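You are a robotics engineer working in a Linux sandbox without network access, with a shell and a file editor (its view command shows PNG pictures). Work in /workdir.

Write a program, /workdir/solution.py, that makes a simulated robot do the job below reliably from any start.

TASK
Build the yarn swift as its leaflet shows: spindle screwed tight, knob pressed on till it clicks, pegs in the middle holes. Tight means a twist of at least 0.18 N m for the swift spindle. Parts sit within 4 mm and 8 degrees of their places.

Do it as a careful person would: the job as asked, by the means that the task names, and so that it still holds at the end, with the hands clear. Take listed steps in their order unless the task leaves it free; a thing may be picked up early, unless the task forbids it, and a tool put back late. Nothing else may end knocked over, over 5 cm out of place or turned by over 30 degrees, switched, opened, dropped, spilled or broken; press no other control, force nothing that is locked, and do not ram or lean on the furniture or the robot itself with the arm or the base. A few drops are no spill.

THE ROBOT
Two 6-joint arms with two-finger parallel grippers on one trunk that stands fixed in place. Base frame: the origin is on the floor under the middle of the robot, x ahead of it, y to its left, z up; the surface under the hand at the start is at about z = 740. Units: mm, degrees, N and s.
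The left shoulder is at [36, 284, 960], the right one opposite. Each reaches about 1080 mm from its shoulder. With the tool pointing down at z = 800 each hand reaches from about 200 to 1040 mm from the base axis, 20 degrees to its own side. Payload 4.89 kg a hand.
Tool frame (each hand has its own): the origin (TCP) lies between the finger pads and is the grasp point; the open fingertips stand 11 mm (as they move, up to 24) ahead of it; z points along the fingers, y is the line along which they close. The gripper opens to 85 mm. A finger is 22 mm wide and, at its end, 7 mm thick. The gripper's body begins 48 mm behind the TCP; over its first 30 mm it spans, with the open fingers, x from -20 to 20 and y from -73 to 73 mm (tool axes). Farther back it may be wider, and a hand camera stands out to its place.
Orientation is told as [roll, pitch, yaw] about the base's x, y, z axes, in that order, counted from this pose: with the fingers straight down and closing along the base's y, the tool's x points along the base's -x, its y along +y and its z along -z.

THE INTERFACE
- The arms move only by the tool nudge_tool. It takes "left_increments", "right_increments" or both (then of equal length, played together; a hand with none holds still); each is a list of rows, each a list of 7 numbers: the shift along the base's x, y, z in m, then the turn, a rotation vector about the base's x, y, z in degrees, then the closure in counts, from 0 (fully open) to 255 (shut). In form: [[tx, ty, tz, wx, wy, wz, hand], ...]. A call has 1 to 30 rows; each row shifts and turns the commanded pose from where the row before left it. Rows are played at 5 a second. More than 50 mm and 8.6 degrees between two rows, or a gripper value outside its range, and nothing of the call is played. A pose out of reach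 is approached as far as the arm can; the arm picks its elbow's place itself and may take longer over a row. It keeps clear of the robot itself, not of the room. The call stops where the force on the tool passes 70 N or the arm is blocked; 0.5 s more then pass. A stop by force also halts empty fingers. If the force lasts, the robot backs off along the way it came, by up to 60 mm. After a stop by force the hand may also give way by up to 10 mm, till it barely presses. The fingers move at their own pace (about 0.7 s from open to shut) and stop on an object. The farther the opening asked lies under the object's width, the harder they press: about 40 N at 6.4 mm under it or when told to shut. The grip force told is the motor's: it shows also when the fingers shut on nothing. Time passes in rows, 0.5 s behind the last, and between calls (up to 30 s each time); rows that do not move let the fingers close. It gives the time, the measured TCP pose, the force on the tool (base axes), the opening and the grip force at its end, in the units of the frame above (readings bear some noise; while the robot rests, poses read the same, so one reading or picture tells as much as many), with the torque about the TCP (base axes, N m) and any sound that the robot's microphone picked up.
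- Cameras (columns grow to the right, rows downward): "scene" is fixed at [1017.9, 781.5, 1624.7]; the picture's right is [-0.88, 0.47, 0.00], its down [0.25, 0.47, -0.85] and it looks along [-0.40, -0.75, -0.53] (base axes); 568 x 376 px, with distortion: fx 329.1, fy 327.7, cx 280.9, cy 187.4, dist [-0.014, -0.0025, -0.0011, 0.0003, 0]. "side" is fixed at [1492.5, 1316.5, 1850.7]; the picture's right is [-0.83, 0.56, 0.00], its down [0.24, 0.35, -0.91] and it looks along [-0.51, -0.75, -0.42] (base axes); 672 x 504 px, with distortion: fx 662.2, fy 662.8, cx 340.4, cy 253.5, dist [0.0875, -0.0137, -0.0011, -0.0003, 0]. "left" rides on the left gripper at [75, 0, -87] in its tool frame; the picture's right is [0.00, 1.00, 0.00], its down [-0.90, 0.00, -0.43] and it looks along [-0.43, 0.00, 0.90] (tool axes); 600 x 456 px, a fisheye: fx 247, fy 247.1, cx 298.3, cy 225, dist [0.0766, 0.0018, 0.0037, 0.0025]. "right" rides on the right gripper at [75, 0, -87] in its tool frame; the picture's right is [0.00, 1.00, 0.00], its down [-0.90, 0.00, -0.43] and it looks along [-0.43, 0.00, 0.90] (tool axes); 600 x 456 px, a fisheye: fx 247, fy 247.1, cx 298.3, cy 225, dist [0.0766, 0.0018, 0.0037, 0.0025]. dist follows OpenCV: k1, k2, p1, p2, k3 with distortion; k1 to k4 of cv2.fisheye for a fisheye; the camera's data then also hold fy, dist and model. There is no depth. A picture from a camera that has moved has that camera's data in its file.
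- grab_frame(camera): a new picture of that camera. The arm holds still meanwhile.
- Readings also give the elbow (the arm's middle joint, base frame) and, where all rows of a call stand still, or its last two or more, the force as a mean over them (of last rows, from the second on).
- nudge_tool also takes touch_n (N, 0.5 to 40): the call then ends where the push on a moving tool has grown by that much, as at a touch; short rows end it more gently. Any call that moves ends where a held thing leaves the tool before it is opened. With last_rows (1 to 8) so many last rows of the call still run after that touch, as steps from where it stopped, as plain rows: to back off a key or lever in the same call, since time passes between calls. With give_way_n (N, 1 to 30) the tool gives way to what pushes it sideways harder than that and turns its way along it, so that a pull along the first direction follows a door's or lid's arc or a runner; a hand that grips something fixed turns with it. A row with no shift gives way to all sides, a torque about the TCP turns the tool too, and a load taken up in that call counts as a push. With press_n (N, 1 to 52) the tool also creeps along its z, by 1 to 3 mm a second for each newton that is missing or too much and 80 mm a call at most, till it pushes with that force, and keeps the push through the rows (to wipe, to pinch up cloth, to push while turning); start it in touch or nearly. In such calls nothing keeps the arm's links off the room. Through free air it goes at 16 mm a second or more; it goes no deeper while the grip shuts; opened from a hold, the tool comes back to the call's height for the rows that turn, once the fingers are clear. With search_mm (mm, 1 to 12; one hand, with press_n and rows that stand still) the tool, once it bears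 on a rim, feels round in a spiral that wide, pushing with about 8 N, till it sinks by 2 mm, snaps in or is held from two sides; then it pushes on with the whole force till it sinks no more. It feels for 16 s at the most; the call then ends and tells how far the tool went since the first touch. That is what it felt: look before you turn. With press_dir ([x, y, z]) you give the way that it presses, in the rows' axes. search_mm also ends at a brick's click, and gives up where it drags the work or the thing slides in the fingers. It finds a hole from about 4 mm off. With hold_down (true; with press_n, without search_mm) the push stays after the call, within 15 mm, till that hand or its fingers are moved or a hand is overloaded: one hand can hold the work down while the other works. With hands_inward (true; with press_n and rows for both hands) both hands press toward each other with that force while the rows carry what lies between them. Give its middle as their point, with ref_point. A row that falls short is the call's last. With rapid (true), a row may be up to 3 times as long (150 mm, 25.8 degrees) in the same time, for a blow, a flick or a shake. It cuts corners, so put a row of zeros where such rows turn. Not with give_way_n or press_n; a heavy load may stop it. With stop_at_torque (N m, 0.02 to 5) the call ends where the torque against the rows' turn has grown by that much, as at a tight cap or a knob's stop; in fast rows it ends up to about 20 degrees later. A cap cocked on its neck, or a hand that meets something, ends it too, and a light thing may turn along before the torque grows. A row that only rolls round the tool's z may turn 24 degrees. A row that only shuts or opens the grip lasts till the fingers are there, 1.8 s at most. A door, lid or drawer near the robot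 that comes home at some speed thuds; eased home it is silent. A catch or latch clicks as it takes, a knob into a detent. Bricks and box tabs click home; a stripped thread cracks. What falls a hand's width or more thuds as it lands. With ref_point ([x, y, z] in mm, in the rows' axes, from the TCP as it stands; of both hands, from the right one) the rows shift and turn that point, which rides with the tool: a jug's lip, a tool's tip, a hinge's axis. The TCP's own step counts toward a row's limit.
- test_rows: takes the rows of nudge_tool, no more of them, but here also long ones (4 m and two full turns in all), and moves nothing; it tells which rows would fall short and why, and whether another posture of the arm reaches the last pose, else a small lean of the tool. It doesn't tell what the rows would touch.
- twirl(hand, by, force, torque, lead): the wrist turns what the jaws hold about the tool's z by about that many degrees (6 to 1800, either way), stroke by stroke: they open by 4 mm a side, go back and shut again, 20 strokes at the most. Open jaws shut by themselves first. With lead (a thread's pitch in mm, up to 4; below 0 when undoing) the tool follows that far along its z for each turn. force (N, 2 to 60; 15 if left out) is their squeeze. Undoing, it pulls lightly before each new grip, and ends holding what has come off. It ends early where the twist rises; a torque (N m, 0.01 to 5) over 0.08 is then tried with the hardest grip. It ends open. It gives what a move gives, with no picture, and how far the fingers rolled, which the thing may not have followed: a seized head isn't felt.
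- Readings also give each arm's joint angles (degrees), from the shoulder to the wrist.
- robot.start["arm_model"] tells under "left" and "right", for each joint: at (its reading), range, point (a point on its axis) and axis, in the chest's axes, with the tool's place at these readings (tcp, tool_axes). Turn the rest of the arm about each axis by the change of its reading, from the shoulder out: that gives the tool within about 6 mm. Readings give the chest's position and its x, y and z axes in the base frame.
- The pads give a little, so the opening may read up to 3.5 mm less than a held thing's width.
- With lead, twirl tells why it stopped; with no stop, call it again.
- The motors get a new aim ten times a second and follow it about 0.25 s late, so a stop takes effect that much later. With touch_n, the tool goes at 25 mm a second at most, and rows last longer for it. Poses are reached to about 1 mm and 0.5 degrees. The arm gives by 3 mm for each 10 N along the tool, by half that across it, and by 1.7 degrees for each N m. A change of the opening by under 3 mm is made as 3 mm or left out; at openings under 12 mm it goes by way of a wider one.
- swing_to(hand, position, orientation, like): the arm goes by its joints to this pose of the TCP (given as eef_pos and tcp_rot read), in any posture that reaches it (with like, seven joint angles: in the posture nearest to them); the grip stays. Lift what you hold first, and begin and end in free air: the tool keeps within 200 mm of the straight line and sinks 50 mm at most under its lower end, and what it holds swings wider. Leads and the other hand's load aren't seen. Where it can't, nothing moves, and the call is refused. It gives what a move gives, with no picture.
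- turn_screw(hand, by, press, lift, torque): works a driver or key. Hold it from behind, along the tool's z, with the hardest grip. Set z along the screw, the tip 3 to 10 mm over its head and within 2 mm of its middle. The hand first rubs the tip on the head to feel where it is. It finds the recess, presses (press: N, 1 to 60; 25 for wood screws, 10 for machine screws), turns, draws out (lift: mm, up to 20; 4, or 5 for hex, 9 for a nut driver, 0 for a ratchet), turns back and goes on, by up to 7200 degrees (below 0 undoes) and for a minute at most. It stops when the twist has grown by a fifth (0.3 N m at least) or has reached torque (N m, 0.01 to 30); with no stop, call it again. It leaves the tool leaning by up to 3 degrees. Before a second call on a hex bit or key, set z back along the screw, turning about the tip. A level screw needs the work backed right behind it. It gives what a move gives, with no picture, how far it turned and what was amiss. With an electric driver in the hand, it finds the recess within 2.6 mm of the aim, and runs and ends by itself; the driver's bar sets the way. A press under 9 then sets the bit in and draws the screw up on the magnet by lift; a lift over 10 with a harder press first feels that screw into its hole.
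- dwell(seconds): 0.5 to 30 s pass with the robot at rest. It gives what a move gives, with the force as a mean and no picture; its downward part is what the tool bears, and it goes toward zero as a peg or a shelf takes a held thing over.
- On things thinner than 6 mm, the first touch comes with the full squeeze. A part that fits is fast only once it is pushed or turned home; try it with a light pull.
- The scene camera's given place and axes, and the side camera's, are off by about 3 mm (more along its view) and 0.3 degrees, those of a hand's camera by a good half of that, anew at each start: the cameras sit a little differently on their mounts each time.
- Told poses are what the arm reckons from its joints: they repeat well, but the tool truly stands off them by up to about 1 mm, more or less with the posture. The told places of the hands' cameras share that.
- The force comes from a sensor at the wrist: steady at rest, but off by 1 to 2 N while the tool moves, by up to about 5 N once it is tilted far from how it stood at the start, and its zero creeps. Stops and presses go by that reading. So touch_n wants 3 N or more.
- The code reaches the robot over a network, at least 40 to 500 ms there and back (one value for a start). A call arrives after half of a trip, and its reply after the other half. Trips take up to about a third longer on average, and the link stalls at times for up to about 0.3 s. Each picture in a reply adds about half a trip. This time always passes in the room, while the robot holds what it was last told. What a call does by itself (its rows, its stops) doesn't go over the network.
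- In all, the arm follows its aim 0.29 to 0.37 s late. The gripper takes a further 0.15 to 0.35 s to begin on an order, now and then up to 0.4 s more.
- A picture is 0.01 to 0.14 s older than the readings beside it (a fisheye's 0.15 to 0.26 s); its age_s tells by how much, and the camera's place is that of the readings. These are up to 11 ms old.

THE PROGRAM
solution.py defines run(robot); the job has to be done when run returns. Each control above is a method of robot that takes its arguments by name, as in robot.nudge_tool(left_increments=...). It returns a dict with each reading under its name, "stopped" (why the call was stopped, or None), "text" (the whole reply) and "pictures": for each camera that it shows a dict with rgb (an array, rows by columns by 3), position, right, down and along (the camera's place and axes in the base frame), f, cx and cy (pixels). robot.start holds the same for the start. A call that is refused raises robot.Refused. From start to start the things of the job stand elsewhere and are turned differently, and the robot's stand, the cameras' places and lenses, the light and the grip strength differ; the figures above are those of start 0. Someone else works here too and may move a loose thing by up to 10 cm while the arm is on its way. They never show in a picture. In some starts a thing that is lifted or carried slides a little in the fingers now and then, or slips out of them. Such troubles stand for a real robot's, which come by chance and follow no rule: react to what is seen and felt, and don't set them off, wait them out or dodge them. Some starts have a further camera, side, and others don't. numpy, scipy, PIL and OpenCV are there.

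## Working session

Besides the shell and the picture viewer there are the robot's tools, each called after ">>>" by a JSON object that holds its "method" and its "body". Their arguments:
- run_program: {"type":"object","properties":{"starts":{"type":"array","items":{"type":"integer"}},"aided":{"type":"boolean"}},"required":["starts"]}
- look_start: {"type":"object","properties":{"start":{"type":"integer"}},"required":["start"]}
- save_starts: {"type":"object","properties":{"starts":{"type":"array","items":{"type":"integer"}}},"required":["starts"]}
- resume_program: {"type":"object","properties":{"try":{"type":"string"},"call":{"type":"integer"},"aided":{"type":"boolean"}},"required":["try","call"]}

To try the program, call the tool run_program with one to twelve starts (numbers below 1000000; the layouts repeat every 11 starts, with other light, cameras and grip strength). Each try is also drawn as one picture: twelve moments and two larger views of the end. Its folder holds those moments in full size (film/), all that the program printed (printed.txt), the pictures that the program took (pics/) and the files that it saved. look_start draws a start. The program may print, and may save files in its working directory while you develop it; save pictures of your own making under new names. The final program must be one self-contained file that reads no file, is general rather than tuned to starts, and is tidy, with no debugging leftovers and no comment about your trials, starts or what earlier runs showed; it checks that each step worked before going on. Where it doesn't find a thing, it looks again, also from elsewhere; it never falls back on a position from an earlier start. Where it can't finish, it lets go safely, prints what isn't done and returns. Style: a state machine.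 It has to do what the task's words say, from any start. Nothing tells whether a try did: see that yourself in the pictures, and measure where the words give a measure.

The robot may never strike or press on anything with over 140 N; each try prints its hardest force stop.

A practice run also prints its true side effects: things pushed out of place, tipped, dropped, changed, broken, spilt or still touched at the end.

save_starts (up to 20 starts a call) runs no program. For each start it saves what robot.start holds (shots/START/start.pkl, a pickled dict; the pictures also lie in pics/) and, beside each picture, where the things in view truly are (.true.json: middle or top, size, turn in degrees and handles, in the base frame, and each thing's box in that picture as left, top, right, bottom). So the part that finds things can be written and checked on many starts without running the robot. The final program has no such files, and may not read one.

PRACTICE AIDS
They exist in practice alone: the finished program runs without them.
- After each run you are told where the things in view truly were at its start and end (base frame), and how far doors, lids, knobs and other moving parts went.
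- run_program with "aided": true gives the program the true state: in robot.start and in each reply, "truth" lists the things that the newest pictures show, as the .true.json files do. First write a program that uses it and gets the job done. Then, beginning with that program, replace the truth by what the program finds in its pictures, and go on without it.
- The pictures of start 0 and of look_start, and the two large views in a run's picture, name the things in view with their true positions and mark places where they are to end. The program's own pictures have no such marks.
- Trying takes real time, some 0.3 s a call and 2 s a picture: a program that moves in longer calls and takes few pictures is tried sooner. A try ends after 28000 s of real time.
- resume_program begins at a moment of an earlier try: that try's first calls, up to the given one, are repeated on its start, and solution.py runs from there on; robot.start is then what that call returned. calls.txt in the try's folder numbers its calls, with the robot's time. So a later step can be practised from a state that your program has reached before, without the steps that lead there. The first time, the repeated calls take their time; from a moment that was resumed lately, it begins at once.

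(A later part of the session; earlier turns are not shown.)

>>> {"method": "resume_program", "body": {"try": "039_start161", "call": 541, "aided": true}}

```text
start 161: the program ran to its end; ended at 1081 s after 45 calls; force stops 0; side effects: swift peg3 is still touched; picture: runs/044_start161/film.png
truly, at the start (base frame, mm): lower swift foot middle [766.0, -135.0, 750.0], turned 90.0 degrees; upper swift foot middle [840.0, -141.0, 750.0], turned -87.0 degrees; bearing washer middle [340.0, -240.0, 744.0], turned -149.0 degrees; swift arm middle [898.0, -137.0, 748.0], turned -93.0 degrees; swift arm middle [964.0, -128.0, 748.0], turned -97.0 degrees; swift peg middle [451.0, -102.0, 788.0], turned -174.0 degrees; yarn roller middle [382.0, -133.0, 762.0], turned -172.0 degrees; swift peg middle [456.0, -147.0, 788.0], turned -174.0 degrees; yarn roller middle [610.0, -87.0, 762.0], turned -107.0 degrees; swift peg middle [460.0, -192.0, 788.0], turned -174.0 degrees; yarn roller middle [683.0, -47.0, 762.0], turned -101.0 degrees; swift peg middle [465.0, -237.0, 788.0], turned -174.0 degrees; yarn roller middle [614.0, -172.0, 762.0], turned 95.0 degrees; swift spindle middle [654.0, -221.0, 755.0], turned -130.0 degrees; swift knob middle [510.0, -6.0, 750.0], turned -17.0 degrees; yarn swift leaflet middle [606.0, -442.0, 873.0], turned -178.0 degrees
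truly, at the end (base frame, mm): lower swift foot middle [691.0, -37.0, 750.0], turned 45.0 degrees; upper swift foot middle [691.0, -37.0, 750.0], turned -45.0 degrees; swift arm middle [691.0, -37.0, 792.0], turned -89.0 degrees; swift arm middle [691.0, -37.0, 792.0], turned 0.0 degrees; swift peg middle [601.0, -38.0, 822.0], turned -162.0 degrees; yarn roller middle [382.0, -133.0, 762.0], turned -172.0 degrees; swift peg middle [692.0, -127.0, 822.0], turned -147.0 degrees; yarn roller middle [548.0, -191.0, 762.0], turned -99.0 degrees; swift peg middle [689.0, 53.0, 822.0], turned -157.0 degrees; yarn roller middle [548.0, -119.0, 762.0], turned -96.0 degrees; swift peg middle [781.0, -37.0, 843.0], turned -144.0 degrees; yarn roller middle [614.0, -172.0, 762.0], turned 95.0 degrees; swift spindle middle [691.0, -37.0, 777.0], turned -119.0 degrees; swift knob middle [690.0, -37.0, 812.0], turned -19.0 degrees; peg block middle [461.0, -197.0, 753.0], turned -174.0 degrees; red tape gun middle [1137.0, -132.0, 769.0], turned -80.0 degrees
.0, 0.4] [([600.0, -37.0, 822.0], 0), ([781.0, -38.0, 824.0], 0)] [(792.0, 0, -90.0), (792.0, 180, 0.0)] [812.0] None []
0 [780.7 -37.6 858.4] [-0.2, -0.4, 1.3] [([601.0, -37.0, 823.0], 0), ([781.0, -38.0, 822.0], 0)] [(792.0, 0, -90.0), (792.0, 180, 0.0)] [812.0] None []
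above [779.1 -37.3 879.2] [-0.4, -0.7, 0.0] [([601.0, -36.0, 822.0], 0), ([779.0, -37.0, 843.0], 0)] [(792.0, 0, -90.0), (792.0, 180, 0.0)] [812.0] None []
16 [779.2 -37.2 875. ] [-0.1, -0.4, 0.3] [([601.0, -36.0, 822.0], 0), ([779.0, -37.0, 839.0], 0)] [(792.0, 0, -90.0), (792.0, 180, 0.0)] [812.0] None []
14.5 [779.2 -37.1 873.2] [0.0, -0.7, 0.9] [([601.0, -36.0, 823.0], 0), ([779.0, -37.0, 837.0], 0)] [(792.0, 0, -90.0), (792.0, 180, 0.0)] [812.0] None []
13 [779.2 -37.  871.7] [-0.3, -0.6, 0.6] [([601.0, -36.0, 825.0], 1), ([779.0, -37.0, 836.0], 0)] [(792.0, 0, -90.0), (792.0, 179, 0.0)] [812.0] None []
11.5 [779.  -37.  870.4] [-0.1, -0.3, 0.9] [([602.0, -36.0, 827.0], 3), ([779.0, -37.0, 834.0], 0)] [(792.0, 0, -90.0), (793.0, 177, 0.0)] [812.0] None []
10 [779.1 -37.2 868.7] [-0.4, -0.7, 1.2] [([603.0, -36.0, 829.0], 4), ([779.0, -37.0, 833.0], 0)] [(792.0, 0, -90.0), (793.0, 176, 0.0)] [812.0] None []
8 [779.3 -37.1 867.6] [-0.4, -0.5, 2.4] [([603.0, -36.0, 831.0], 5), ([779.0, -37.0, 831.0], 0)] [(792.0, 0, -91.0), (793.0, 175, -1.0)] [812.0] None []
5 [779.4 -37.2 867.1] [-1.1, -0.6, 7.8] [([604.0, -36.0, 831.0], 5), ([779.0, -38.0, 831.0], 0)] [(792.0, 1, -91.0), (793.0, 175, -1.0)] [812.0] None []
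2 [779.1 -37.7 862.7] [-1.4, -0.8, 11.8] [([606.0, -36.0, 838.0], 9), ([779.0, -38.0, 827.0], 0)] [(792.0, 1, -91.0), (794.0, 171, -1.0)] [812.0] None ['pop']
full 0 [780.2 -37.4 858.8] [-0.2, -0.3, 0.4] [([600.0, -36.0, 822.0], 0), ([780.0, -38.0, 822.0], 0)] [(792.0, 0, -91.0), (792.0, 180, 0.0)] [812.0] None ['pop', 'snap']
full 1 [779.6 -38.1 865.9] [-0.4, -1.2, 0.1] [([600.0, -36.0, 822.0], 0), ([780.0, -38.0, 830.0], 1)] [(792.0, 0, -91.0), (792.0, 180, -1.0)] [812.0] stopped in row 9 (left hand): the force on the tool changed by as much as was asked; the commanded pose now lies on the row's line, as far along as the tool got ['pop', 'snap']
full 2 [780.8 -38.5 859. ] [-0.1, -0.8, 0.7] [([601.0, -36.0, 822.0], 0), ([781.0, -39.0, 823.0], 0)] [(792.0, 0, -91.0), (792.0, 180, -1.0)] [812.0] None ['pop', 'snap']
full 3 [780.3 -36.9 858.5] [-0.5, -0.4, 0.6] [([601.0, -38.0, 823.0], 0), ([780.0, -37.0, 822.0], 0)] [(792.0, 0, -89.0), (792.0, 180, 0.0)] [812.0] None ['pop', 'snap']
```

```bash
cd /workdir; cp /tmp/sol_039.py solution.py; cat runs/044_start161/printed.txt | cut -c1-260
```

```text
above [780.7 -37.5 878.4] [-0.6, 0.5, 0.9] [([600.0, -37.0, 822.0], 0), ([781.0, -38.0, 842.0], 0)] [(792.0, 0, -90.0), (792.0, 180, 0.0)] [812.0] None []
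16 [780.6 -37.6 874.3] [-0.5, 0.1, 0.7] [([600.0, -37.0, 822.0], 0), ([781.0, -38.0, 838.0], 0)] [(792.0, 0, -90.0), (792.0, 180, 0.0)] [812.0] None []
14.5 [780.8 -37.6 873.1] [-0.1, 0.0, 0.8] [([600.0, -37.0, 822.0], 0), ([781.0, -38.0, 837.0], 0)] [(792.0, 0, -90.0), (792.0, 180, 0.0)] [812.0] None []
13 [780.8 -37.7 871.8] [-0.8, 0.0, 0.8] [([600.0, -37.0, 822.0], 0), ([781.0, -38.0, 836.0], 0)] [(792.0, 0, -90.0), (792.0, 180, 0.0)] [812.0] None []
11.5 [780.8 -37.6 869.7] [-0.5, -0.2, 0.6] [([600.0, -37.0, 822.0], 0), ([781.0, -38.0, 834.0], 0)] [(792.0, 0, -90.0), (792.0, 180, 0.0)] [812.0] None []
10 [781.1 -37.8 868.6] [-0.6, -0.3, 0.7] [([600.0, -37.0, 822.0], 0), ([781.0, -38.0, 833.0], 0)] [(792.0, 0, -90.0), (792.0, 180, 0.0)] [812.0] None []
8 [780.8 -37.6 866.5] [-0.7, -0.2, 0.7] [([600.0, -37.0, 822.0], 0), ([781.0, -38.0, 830.0], 0)] [(792.0, 0, -90.0), (792.0, 180, 0.0)] [812.0] None []
5 [780.8 -37.8 863.5] [-0.4, 0.1, 0.8] [([600.0, -37.0, 822.0], 0), ([781.0, -38.0, 827.0], 0)] [(792.0, 0, -90.0), (792.0, 180, 0.0)] [812.0] None []
2 [780.8 -37.5 860.3] [-0.3, 0.0, 0.4] [([600.0, -37.0, 822.0], 0), ([781.0, -38.0, 824.0], 0)] [(792.0, 0, -90.0), (792.0, 180, 0.0)] [812.0] None []
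0 [780.7 -37.6 858.4] [-0.2, -0.4, 1.3] [([601.0, -37.0, 823.0], 0), ([781.0, -38.0, 822.0], 0)] [(792.0, 0, -90.0), (792.0, 180, 0.0)] [812.0] None []
above [779.1 -37.3 879.2] [-0.4, -0.7, 0.0] [([601.0, -36.0, 822.0], 0), ([779.0, -37.0, 843.0], 0)] [(792.0, 0, -90.0), (792.0, 180, 0.0)] [812.0] None []
16 [779.2 -37.2 875. ] [-0.1, -0.4, 0.3] [([601.0, -36.0, 822.0], 0), ([779.0, -37.0, 839.0], 0)] [(792.0, 0, -90.0), (792.0, 180, 0.0)] [812.0] None []
14.5 [779.2 -37.1 873.2] [0.0, -0.7, 0.9] [([601.0, -36.0, 823.0], 0), ([779.0, -37.0, 837.0], 0)] [(792.0, 0, -90.0), (792.0, 180, 0.0)] [812.0] None []
13 [779.2 -37.  871.7] [-0.3, -0.6, 0.6] [([601.0, -36.0, 825.0], 1), ([779.0, -37.0, 836.0], 0)] [(792.0, 0, -90.0), (792.0, 179, 0.0)] [812.0] None []
11.5 [779.  -37.  870.4] [-0.1, -0.3, 0.9] [([602.0, -36.0, 827.0], 3), ([779.0, -37.0, 834.0], 0)] [(792.0, 0, -90.0), (793.0, 177, 0.0)] [812.0] None []
10 [779.1 -37.2 868.7] [-0.4, -0.7, 1.2] [([603.0, -36.0, 829.0], 4), ([779.0, -37.0, 833.0], 0)] [(792.0, 0, -90.0), (793.0, 176, 0.0)] [812.0] None []
8 [779.3 -37.1 867.6] [-0.4, -0.5, 2.4] [([603.0, -36.0, 831.0], 5), ([779.0, -37.0, 831.0], 0)] [(792.0, 0, -91.0), (793.0, 175, -1.0)] [812.0] None []
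5 [779.4 -37.2 867.1] [-1.1, -0.6, 7.8] [([604.0, -36.0, 831.0], 5), ([779.0, -38.0, 831.0], 0)] [(792.0, 1, -91.0), (793.0, 175, -1.0)] [812.0] None []
2 [779.1 -37.7 862.7] [-1.4, -0.8, 11.8] [([606.0, -36.0, 838.0], 9), ([779.0, -38.0, 827.0], 0)] [(792.0, 1, -91.0), (794.0, 171, -1.0)] [812.0] None ['pop']
full 0 [780.2 -37.4 858.8] [-0.2, -0.3, 0.4] [([600.0, -36.0, 822.0], 0), ([780.0, -38.0, 822.0], 0)] [(792.0, 0, -91.0), (792.0, 180, 0.0)] [812.0] None ['pop', 'snap']
full 1 [779.6 -38.1 865.9] [-0.4, -1.2, 0.1] [([600.0, -36.0, 822.0], 0), ([780.0, -38.0, 830.0], 1)] [(792.0, 0, -91.0), (792.0, 180, -1.0)] [812.0] stopped in row 9 (left hand): the force on the tool changed by as much as was asked; the commanded pose now li
full 2 [780.8 -38.5 859. ] [-0.1, -0.8, 0.7] [([601.0, -36.0, 822.0], 0), ([781.0, -39.0, 823.0], 0)] [(792.0, 0, -91.0), (792.0, 180, -1.0)] [812.0] None ['pop', 'snap']
full 3 [780.3 -36.9 858.5] [-0.5, -0.4, 0.6] [([601.0, -38.0, 823.0], 0), ([780.0, -37.0, 822.0], 0)] [(792.0, 0, -89.0), (792.0, 180, 0.0)] [812.0] None ['pop', 'snap']
```

```bash
cd /workdir; cmp solution.py /tmp/sol_039.py && echo same; ls; wc -l src/*.py; cat src/p5.py
```

```text
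same
dev
pics
runs
shots
solution.py
src
src_021
src_024
src_026
src_030
src_031
src_037
src_038
src_039
start0
  348 src/p1.py
  330 src/p2.py
  263 src/p3.py
  516 src/p4.py
  485 src/p5.py
 1942 total


# ---------------------------------------------------------------- the job

PARKED = vec(450, -620, 1200)
SURVEY = [(440, 130, 0), (440, -130, 0), (680, -100, 0), (860, -70, 25), (900, 130, 20), (700, 130, 0)]  # x, y, lean
SURVEY_HEIGHT, TRAVEL_HEIGHT = TABLE + 320, TABLE + 160
TIGHT = 0.18  # N m
PATIENCE = 14  # setbacks and side moves that one step may take
NEARER = 0.9  # mm by which a seat on an arm, seen past the part held over it, looks nearer to the camera than it is
ASIDE = [(0, 0, 0), (-1.3, 0, 0), (1.3, 0, 0), (0, 1.3, 0), (0, -1.3, 0)]  # aims for such a seat; x is to the camera


class Job:
    """The state machine. Each state is a method that gives the next state, or raises a Setback."""

    def __init__(self, robot):
        self.robot, self.hand, self.scene = robot, Hand(robot, 'left'), Scene()
        self.views, self.twists, self.focus = [], [], None
        self.part = self.move = self.held = None
        self.calibrated = self.checked = False
        self.surveys = self.progress = self.efforts = self.tries = self.misses = self.screwed = self.presses = 0

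    def run(self):
        state = self.park
        while state is not None:
            try:
                state = state()
            except (Setback, ValueError) as setback:  # a fit or a choice that has nothing to go on gives the latter
                print(f'Setback: {setback}.')
                self.efforts += 1
                state = self.recover if self.efforts < PATIENCE + 3 else None
        self.report()

    def report(self):
        undone = [f'the {kind.name} is not fitted' for kind in dict.fromkeys(self.scene.to_do)]
        undone += ['the spindle is not tight'] * (not self.tight) + ['the knob has not clicked'] * (not self.clicked)
        undone += ['the finished swift has not passed its check'] * (not undone and not self.checked)
        print(f'Not done: {"; ".join(undone)}.' if undone else 'The yarn swift is built.')

    # ---- helpers

    @property
    def tight(self):
        """The twist is read three times in a row. Where the jaws keep slipping, a smaller margin has to do."""
        best = max((np.mean(self.twists[i - 3:i]) for i in range(3, len(self.twists) + 1)), default=0)
        return best > TIGHT * (1.8 if len(self.twists) < 30 else 1.3)

    @property
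    def clicked(self):
        """The knob snaps as it goes home, and pops if an arm levers it off again."""
        sounds = [sound for sound in self.hand.sounds if sound in ('snap', 'click', 'pop')]
        return self.scene.fitted(KNOB) is not None and sounds[-1:] not in ([], ['pop'])

    @property
    def holding(self):
        return self.held is not None and self.hand.holds(self.move.grip.width)

    @property
    def lead(self):
        """How far the held part slides down into its place."""
        kind = self.part.kind
        sinks = kind in SEATS and (self.move.step or (kind.round and self.move.target.p[2] > TABLE + 24))
        return SEATS[kind].lead if sinks else 0

    def travel(self, goal):
        hand = self.hand
        if self.held is None:
            hand.go(*self.scene.space().route(hand.aim, goal, hand.gap, None, TRAVEL_HEIGHT))
        else:
            load = Thing(self.part.kind, self.held)
            hand.go(*self.scene.space(self.part).route(hand.aim, goal, hand.gap, load), step=15)

    def look_from(self, pose):
        self.travel(pose)
        if self.hand.closure:
            self.hand.open_to(OPEN)
        return self.hand.look()

    def look_at(self, point, distance, yaw):
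        pose = self.scene.viewpoint(point, distance, yaw)
        if pose is None:
            raise Setback('there is no place to look from')
        return self.look_from(pose)

    def find_swift(self, *views):
        if self.scene.built and not self.scene.locate_swift(views):
            raise Setback('the swift is not seen where it stood')

    def find_part(self, view):
        if not self.scene.refit([view], self.part).good:
            raise Setback(f'the {self.part.kind.name} is not seen where it lay')

    def find_held(self, view):
        """Measure how the part sits in the jaws. It can only have slid between the pads or swung about them."""
        scene, part, tool_pose = self.scene, self.part, self.hand.pose
        part.pose = expected = tool_pose @ self.held

        def slide(pose):
            return 4 * apart(pose, expected)

        evidence = scene.refit([view], part, spread((1, 0.5, 0.15), (0.3, 0.3, 0.5), tool_pose.R), FINE)
        if part.kind in (WASHER, PEG, ROLLER) and not self.misses:  # these hang straight unless they are knocked
            steady = evidence.votes > 5 and evidence.colour > 0.4
        else:
            steady = evidence.good and evidence.edges > 0.55 and norm(part.pose.p - expected.p) < 0.8
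        if not steady:
            tries = [(evidence, part.pose)]
            for sunk, swung in itertools.product((0, 4, 8), (0, 5, -5, 12, -12, 24, -24, 38, -38)):
                part.pose = (tool_pose @ Pose(R=turn([0, swung, 0])) @ self.held).raised(-sunk)
                tries.append((scene.refit([view], part, spread((4, 0.5, 4), (0.5, 6, 1), tool_pose.R)), part.pose))
            evidence, part.pose = max(tries, key=lambda pair: (pair[0].good, pair[0].votes - slide(pair[1])))
            if not evidence.good:
                part.pose = expected
                raise Setback(f'the {part.kind.name} is not seen in the jaws')
        self.held = tool_pose.inv() @ part.pose

    def take_hold(self, kind, pose, width):
        """From above a tool pose, go down to it and shut the jaws."""
        hand = self.hand
        hand.settle(pose.raised(HOVER - 8))
        if hand.feel_down(pose.p[2], touch=6) and hand.pose.p[2] > pose.p[2] + 1.5:
            raise Setback(f'the hand met something on its way to the {kind.name}')
        hand.settle(pose)
        hand.open_to(0)
        if not hand.holds(width):
            raise Setback(f'the hand did not get hold of the {kind.name}')

    def let_go(self, rise):
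        """Open and rise. If one finger is under the part, draw it out first."""
        hand, self.held = self.hand, None
        hand.open_to(hand.gap + LET_GO)
        clear = hand.aim.moved(-20 * hand.aim.R[:, 2] * (abs(hand.aim.R[2, 1]) > 0.6))
        hand.go(clear, clear.raised(rise), step=15)

    # ---- states: finding things

    def park(self):
        other = Hand(self.robot, 'right')
        for hand in (other, self.hand):
            hand.go(hand.aim.raised(max(0, TABLE + 380 - hand.aim.p[2])))
        other.go(Pose(PARKED, other.aim.R))
        return self.survey

    def survey(self):
        yaw = (0, -60, 60)[self.surveys % 3]
        self.surveys += 1
        self.views = [self.look_from(Pose((x, y, SURVEY_HEIGHT), tool(yaw, (lean, 0)))) for x, y, lean in SURVEY]
        self.scene.detect(self.views)
        if not self.calibrated and any(not thing.kind.round for thing in self.scene.loose):
            return self.calibrate
        return self.look_closer if self.scene.missing else self.choose

    def look_closer(self):
        """Parts are missing: look from two more sides at the last places of work and at what covers the table."""
        scene = self.scene
        if scene.inland is None:
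            raise Setback('the table is not seen')
        covered = scene.clutter[(scene.clutter[:, 2] < TABLE + 20) & (norm(scene.clutter - SHOULDER) < 1100)]
        places, visited = [p for p in (self.focus, scene.site and scene.site.p) if p is not None], []
        for place in places + sorted(covered, key=lambda p: norm(p - SHOULDER)):
            if len(visited) < 3 and all(norm(place - p) > 150 for p in visited) and scene.viewpoint(place, 280, 0):
                self.views += [self.look_at(place, 280, yaw) for yaw in (-90, 90)]
                visited.append(place)
        scene.detect(self.views)
        return self.choose if self.calibrated else self.calibrate

    def calibrate(self):
        """Learn how the camera sits on the hand, from views of the same things with the hand turned."""
        scene, hand = self.scene, self.hand
        bars = [thing for thing in scene.loose if not thing.kind.round]
        if not bars:
            raise Setback('neither a foot nor an arm is to be seen')
        bar = min(bars, key=lambda thing: norm(thing.pose.p - SHOULDER))
        views = [self.look_at(bar.pose.p, 220, yaw) for yaw in (0, 110, -110)]
        near = [t for t in scene.things if t.kind is not LEAFLET and norm(t.pose.p - bar.pose.p) < 200]
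        for thing in near:
            thing.pose = thing.pose.raised(-scene.afloat(thing))
        guesses = [(thing, resting(thing, sag=0.02)) for thing in near]
        fit(views, guesses, scene.without(*near), WIDE, spread((2.5, 2.5, 5), (0.3, 0.3, 0.3)))
        if not all(Evidence([view], bar, scene.things).good for view in views):
            raise Setback(f'the views of the {bar.kind.name} do not agree')
        hand.mount, self.calibrated = views[0].told.inv() @ views[0].camera, True
        for view in self.views:
            view.camera = view.told @ hand.mount
        scene.detect(self.views)
        return self.look_closer if scene.missing else self.choose

    # ---- states: moving one part

    def choose(self):
        """Decide what comes next: finishing the last step, clearing the site, or the next part of the leaflet."""
        scene = self.scene
        if len(scene.built) > self.progress:
            self.progress, self.efforts, scene.tried_grips = len(scene.built), 0, []
        if self.efforts >= PATIENCE:
            return self.leave
        if scene.fitted(SPINDLE) and not self.tight:
            return self.screw
        if scene.fitted(KNOB) and not self.clicked and self.presses < 3:
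            return self.press_knob
        if not scene.to_do:
            return self.inspect
        kind = scene.to_do[0]
        parts = [thing for thing in scene.loose if thing.kind is kind]
        if not parts:
            raise Setback(f'the {kind.name} is not to be seen')
        if not scene.built:
            scene.choose_site()
        blocking = [thing for thing in scene.loose if thing.kind is not kind and scene.in_the_way(thing)]
        self.part = min(blocking or parts, key=lambda thing: norm(thing.pose.p - scene.site.p))
        if self.part.kind is LOWER_FOOT and misfit(self.part, scene.seat(kind, None, None, self.part.pose.R)) < 0.3:
            return self.count_in
        return self.examine

    def examine(self):
        self.focus = self.part.pose.p
        view = self.look_at(self.focus, 220 if self.part.kind.round else 270, yaw_and_lean(self.hand.aim.R)[0])
        self.scene.review(view)
        self.find_part(view)
        return self.plan

    def plan(self):
        """Find a way to move the part. If there is none, the loose part next to it has to be moved first."""
        scene, part = self.scene, self.part
        self.move = scene.plan(part, Posture(self.hand.aim).roll)
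        if isinstance(self.move, Move):
            part.pose = self.move.grip.source
            self.efforts += not self.move.step
            return self.pick
        self.efforts += 1
        if self.move:
            return self.drag if isinstance(self.move, Drag) else self.turn_arms
        self.part = scene.neighbour(part)
        if self.part is None or self.efforts >= PATIENCE:
            raise Setback(f'there is no way to take the {part.kind.name}')
        return self.examine

    def turn_arms(self):
        hand, scene, (grip, angle) = self.hand, self.scene, self.move
        hand.open_to(grip.width + grip.spare)
        self.travel(grip.pose.raised(HOVER))
        self.take_hold(SWIFT, grip.pose, grip.width)
        hand.play([grip.pose.spun(a, scene.site.p) for a in np.linspace(0, angle, 3 + int(abs(angle) / 1.5))])
        scene.spin_arms(angle)
        self.let_go(45)
        self.find_swift(hand.look())
        return self.choose

    def drag(self):
        """Draw a part that cannot be gripped along the table, with the shut fingers pressed on it."""
        hand, (pose, shift) = self.hand, self.move
        hand.open_to(0)
        self.travel(pose.raised(20))
        self.find_part(hand.look())
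        if not hand.feel_down(pose.p[2] - 9, touch=3, step=3):
            raise Setback(f'the fingers did not meet the {self.part.kind.name}')
        force = 4 if self.part.kind.round else 7
        hand.press(force)
        hand.press(force, path(hand.aim, hand.aim.moved(shift), 6))
        hand.go(hand.aim.raised(25), step=10)
        self.scene.loose.remove(self.part)
        return self.survey

    def pick(self):
        hand, scene, part, grip = self.hand, self.scene, self.part, self.move.grip
        scene.tried_grips.append(grip.pose)
        if part.kind is KNOB:
            hand.sounds = []
        hand.open_to(grip.width + grip.spare)
        self.travel(grip.pose.raised(HOVER))
        view = hand.look()
        scene.review(view)
        self.find_part(view)
        pose = part.pose @ grip.source.inv() @ grip.pose
        if misfit(part, grip.source) > 1.5 or Posture(pose).spare < 0:
            self.efforts += 1
            return self.plan
        self.take_hold(part.kind, pose, grip.width)
        scene.refit([hand.look()], part)
        self.move, self.held = self.move._replace(grip=grip._replace(source=part.pose)), hand.pose.inv() @ part.pose
        if part.kind is ROLLER and part.pose.p[2] > TABLE + 50:  # there may be a peg in it
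            hand.go(hand.aim.raised(SEATS[ROLLER].lead + 5), step=6)
        return self.carry

    def carry(self):
        self.tries = self.misses = 0
        self.travel((self.move.target @ self.held.inv()).raised(self.lead + 12))
        return self.align

    def align(self):
        """Over the target, measure the held part and its seat in one picture."""
        hand, scene, part, move = self.hand, self.scene, self.part, self.move
        if not self.holding:
            raise Setback(f'the {part.kind.name} has slipped out')
        view, self.focus = hand.look(), move.target.p
        self.find_held(view)
        if move.host is not None:
            self.find_swift(view)
            play = 1 if move.host.kind is PEG else 0.3
            evidence = scene.refit([view], move.host, spread((0.5, 0.5, 0.1), (play, play, 0.3)), FINE)
            if move.host.kind is PEG and evidence.votes < -25:
                raise Setback('the peg is not seen under the roller')
            self.move = move._replace(target=scene.seat(part.kind, move.host, move.point, part.pose.R))
        goal = self.move.target @ self.held.inv()
        if norm(turn_of(goal.R @ hand.aim.R.T)) > 3 or norm(goal.raised(self.lead + 12).p - hand.aim.p) > 6:
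            self.tries += 1
            if self.tries > 6:
                raise Setback(f'the {part.kind.name} does not keep still')
            hand.go(goal.raised(self.lead + 12), step=10)
            return self.align
        return self.lower

    def lower(self):
        """Let the part down by touch. If it stops on a rim, feel round for the way in.

        A push on an arm can lever the knob off, so pegs and rollers are lifted instead and tried a little aside.
        """
        hand, part = self.hand, self.part
        goal, on_arm = self.move.target @ self.held.inv(), self.move.step and part.kind in (PEG, ROLLER)
        if on_arm:
            sight = about_z(heading(goal.out(CAMERA) - self.move.target.p))
            goal = goal.moved(sight @ (ASIDE[self.misses] - vec(NEARER, 0, 0)))
        bottom = goal.raised(0 if on_arm else -2)
        above, inside = goal.raised(self.lead + 5), bottom.raised(max(0, self.lead - 3))
        hand.settle(above)
        hand.play(path(above, inside, 1.5) + path(inside, bottom, 4), touch_n=5)
        for _ in range(2 if self.lead else 0):
            if self.holding and hand.pose.p[2] > goal.p[2] + 3:
                hand.feel_down(bottom.p[2], touch=4 if on_arm else 6, step=1.5 if on_arm else 3)
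            if self.holding and hand.pose.p[2] > goal.p[2] + 3 and not on_arm:
                hand.press(10, search_mm=3.5)
        if not self.holding:
            raise Setback(f'the {part.kind.name} has slipped out')
        if hand.pose.p[2] < goal.p[2] + (5.5 if on_arm and self.clicked else 3):
            return self.release
        hand.play([hand.aim] * 2)
        hand.go(hand.aim.raised(goal.p[2] + self.lead + 12 - hand.aim.p[2]), step=2 if on_arm else 10)
        self.misses += 1
        if self.misses == len(ASIDE):
            raise Setback(f'the {part.kind.name} does not go into its place')
        return self.align

    def release(self):
        """Let go, and see that the part stays where it was put."""
        hand, scene, part, move = self.hand, self.scene, self.part, self.move
        part.pose = move.target
        self.let_go(45)
        if not part.kind.round and part.as_usual < 0.9:
            scene.loose.remove(part)
            return self.survey
        view = hand.look()
        if not move.step:
            self.find_part(view)
            return self.choose
        scene.felt_home = part.kind
        self.find_swift(view)
        if not scene.seated([view], part, move.host, move.point):
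            raise Setback(f'the {part.kind.name} is not seen in its place')
        return self.count_in

    def count_in(self):
        self.scene.loose.remove(self.part)
        self.scene.built.append(self.part)
        return self.choose

    # ---- states: making fast

    def screw(self):
        """Turn the spindle in, stroke by stroke. Pressing down keeps the feet from turning along."""
        hand, scene, spindle = self.hand, self.scene, self.scene.fitted(SPINDLE)
        self.focus, space = spindle.pose.p, scene.space(spindle, scene.fitted(LOWER_FOOT), scene.fitted(UPPER_FOOT))

        def grip(roll):
            hub = max(SCREWED_HOME + 1.5, SEATS[SPINDLE].z - self.screwed / 300)
            pose = Pose([*spindle.pose.p[:2], hub + 19], tool(0))
            return pose.spun(roll - Posture(pose).swing)

        free = itertools.groupby(range(160, -161, -8), lambda roll: space.room(grip(roll), SPINDLE.width, LET_GO) > 0)
        rolls = max((list(group) for is_free, group in free if is_free), key=len, default=[])
        if len(rolls) < 6:
            raise Setback('there is no room to turn the spindle')
        hand.open_to(SPINDLE.width + LET_GO + 5)
        self.travel(grip(rolls[0]).raised(HOVER + 10))
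        self.find_swift(hand.look())
        self.take_hold(SPINDLE, grip(rolls[0]), SPINDLE.width)
        while not self.stroke(rolls[-1]):
            if self.screwed > 3000:
                self.screwed = 1100
                raise Setback('the spindle does not get tight')
            hand.open_to(SPINDLE.width + LET_GO)
            hand.play([grip(roll) for roll in rolls[::-2] + rolls[:1]])
            hand.settle(grip(rolls[0]))
            hand.open_to(0)
            if not hand.holds(SPINDLE.width):
                raise Setback('the hand did not get hold of the spindle')
        spindle.pose = Pose([*spindle.pose.p[:2], SCREWED_HOME], stood_up(spindle.pose.R))
        self.let_go(50)
        self.find_swift(hand.look())
        return self.choose

    def stroke(self, last_roll):
        """Turn the held spindle clockwise until the wrist's roll is used up: fast at first, in small steps at last.

        Tells whether it got tight.
        """
        hand, resisted = self.hand, False
        hand.press(6)
        zero = hand.read('moment')[2]
        while not self.tight:
            roll = Posture(hand.aim).roll
            if roll - last_roll < 4:
                return False
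            step, rows = (1.5, 2) if resisted else (23 if self.screwed < 1100 else 5, 30)
            angles = np.linspace(0, roll - last_roll, 1 + math.ceil((roll - last_roll) / step))[1:rows + 1]
            stopped = hand.press(6, [hand.aim.spun(-angle) for angle in angles], stop_at_torque=1 if resisted else 0.12)
            self.screwed += roll - Posture(hand.aim).roll
            twist = hand.read('moment')[2] - zero
            if resisted:
                self.twists.append(twist)
            resisted = bool(stopped) or twist > 0.08
        return True

    def press_knob(self):
        """Press on the knob with the shut fingers, harder and harder, until it clicks."""
        hand, scene, knob = self.hand, self.scene, self.scene.fitted(KNOB)
        self.focus, space = knob.pose.p, scene.space(knob)
        height = (KNOB.shape.profile[-1, 1] + fingertip(0)) * UP
        turns = [tool(yaw_and_lean(hand.aim.R)[0] + twist) for twist in sorted(range(-180, 180, 30), key=abs)]
        R = next((R for R in turns if space.access(Pose(knob.pose.p + height, R), 0, 0, 20) > 0), None)
        if R is None:
            raise Setback('there is no room to press the knob')
        if hand.aim.p[2] < knob.pose.p[2] + height[2] + 10:
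            hand.go(hand.aim.raised(30))
        hand.open_to(0)
        self.travel(Pose(knob.pose.p + height, R).raised(20))
        self.find_swift(hand.look())
        hand.settle(Pose(knob.pose.p + height, R).raised(6))
        hand.feel_down(hand.aim.p[2] - 10, step=2)
        for force in (20, 27, 34, 40, 46, 52, 52):
            if not self.clicked:
                hand.press(force)
        self.presses = 0 if self.clicked else self.presses + 1
        hand.go(hand.aim.raised(40), step=10)
        return self.choose

    # ---- states: ending

    def inspect(self):
        """Look the swift over from three sides. Its arms are to stand midway between the feet, as in the leaflet."""
        scene = self.scene
        self.focus = scene.site.p + 70 * UP
        views = [self.look_at(self.focus, 280, yaw) for yaw in (-110, 0, 110)]
        self.find_swift(*views)
        scene.recount(views, trusting=False)
        if scene.to_do:
            raise Setback(f'a {scene.to_do[0].name} is not seen in its place')
        self.move = abs(scene.skew) > 3 and scene.plan_turning(-scene.skew)
        if self.move:
            self.efforts += 1
            return self.turn_arms
        self.checked = abs(scene.skew) < 6
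        return self.leave

    def recover(self):
        """Get the hand free: put back what it holds, or else set it down where it is."""
        hand, part = self.hand, self.part
        if self.holding:
            if self.move.target is not self.move.grip.source:
                self.move = Move(self.move.grip, self.move.grip.source)
                return self.carry
            hand.feel_down(hand.aim.p[2] - (hand.pose @ self.held).out(part.shape.skin)[:, 2].min() + TABLE - 3)
        if self.held is not None:
            self.focus = vec(*(hand.pose @ self.held).p[:2], TABLE)
        if hand.closure == 255 and hand.gap > 5:
            self.let_go(0)
        self.held, self.scene.loose = None, [thing for thing in self.scene.loose if thing is not part]
        return self.survey if self.efforts < PATIENCE else self.leave

    def leave(self):
        self.travel(Pose((*SURVEY[0][:2], SURVEY_HEIGHT), tool(0)))


def run(robot):
    Job(robot).run()
```

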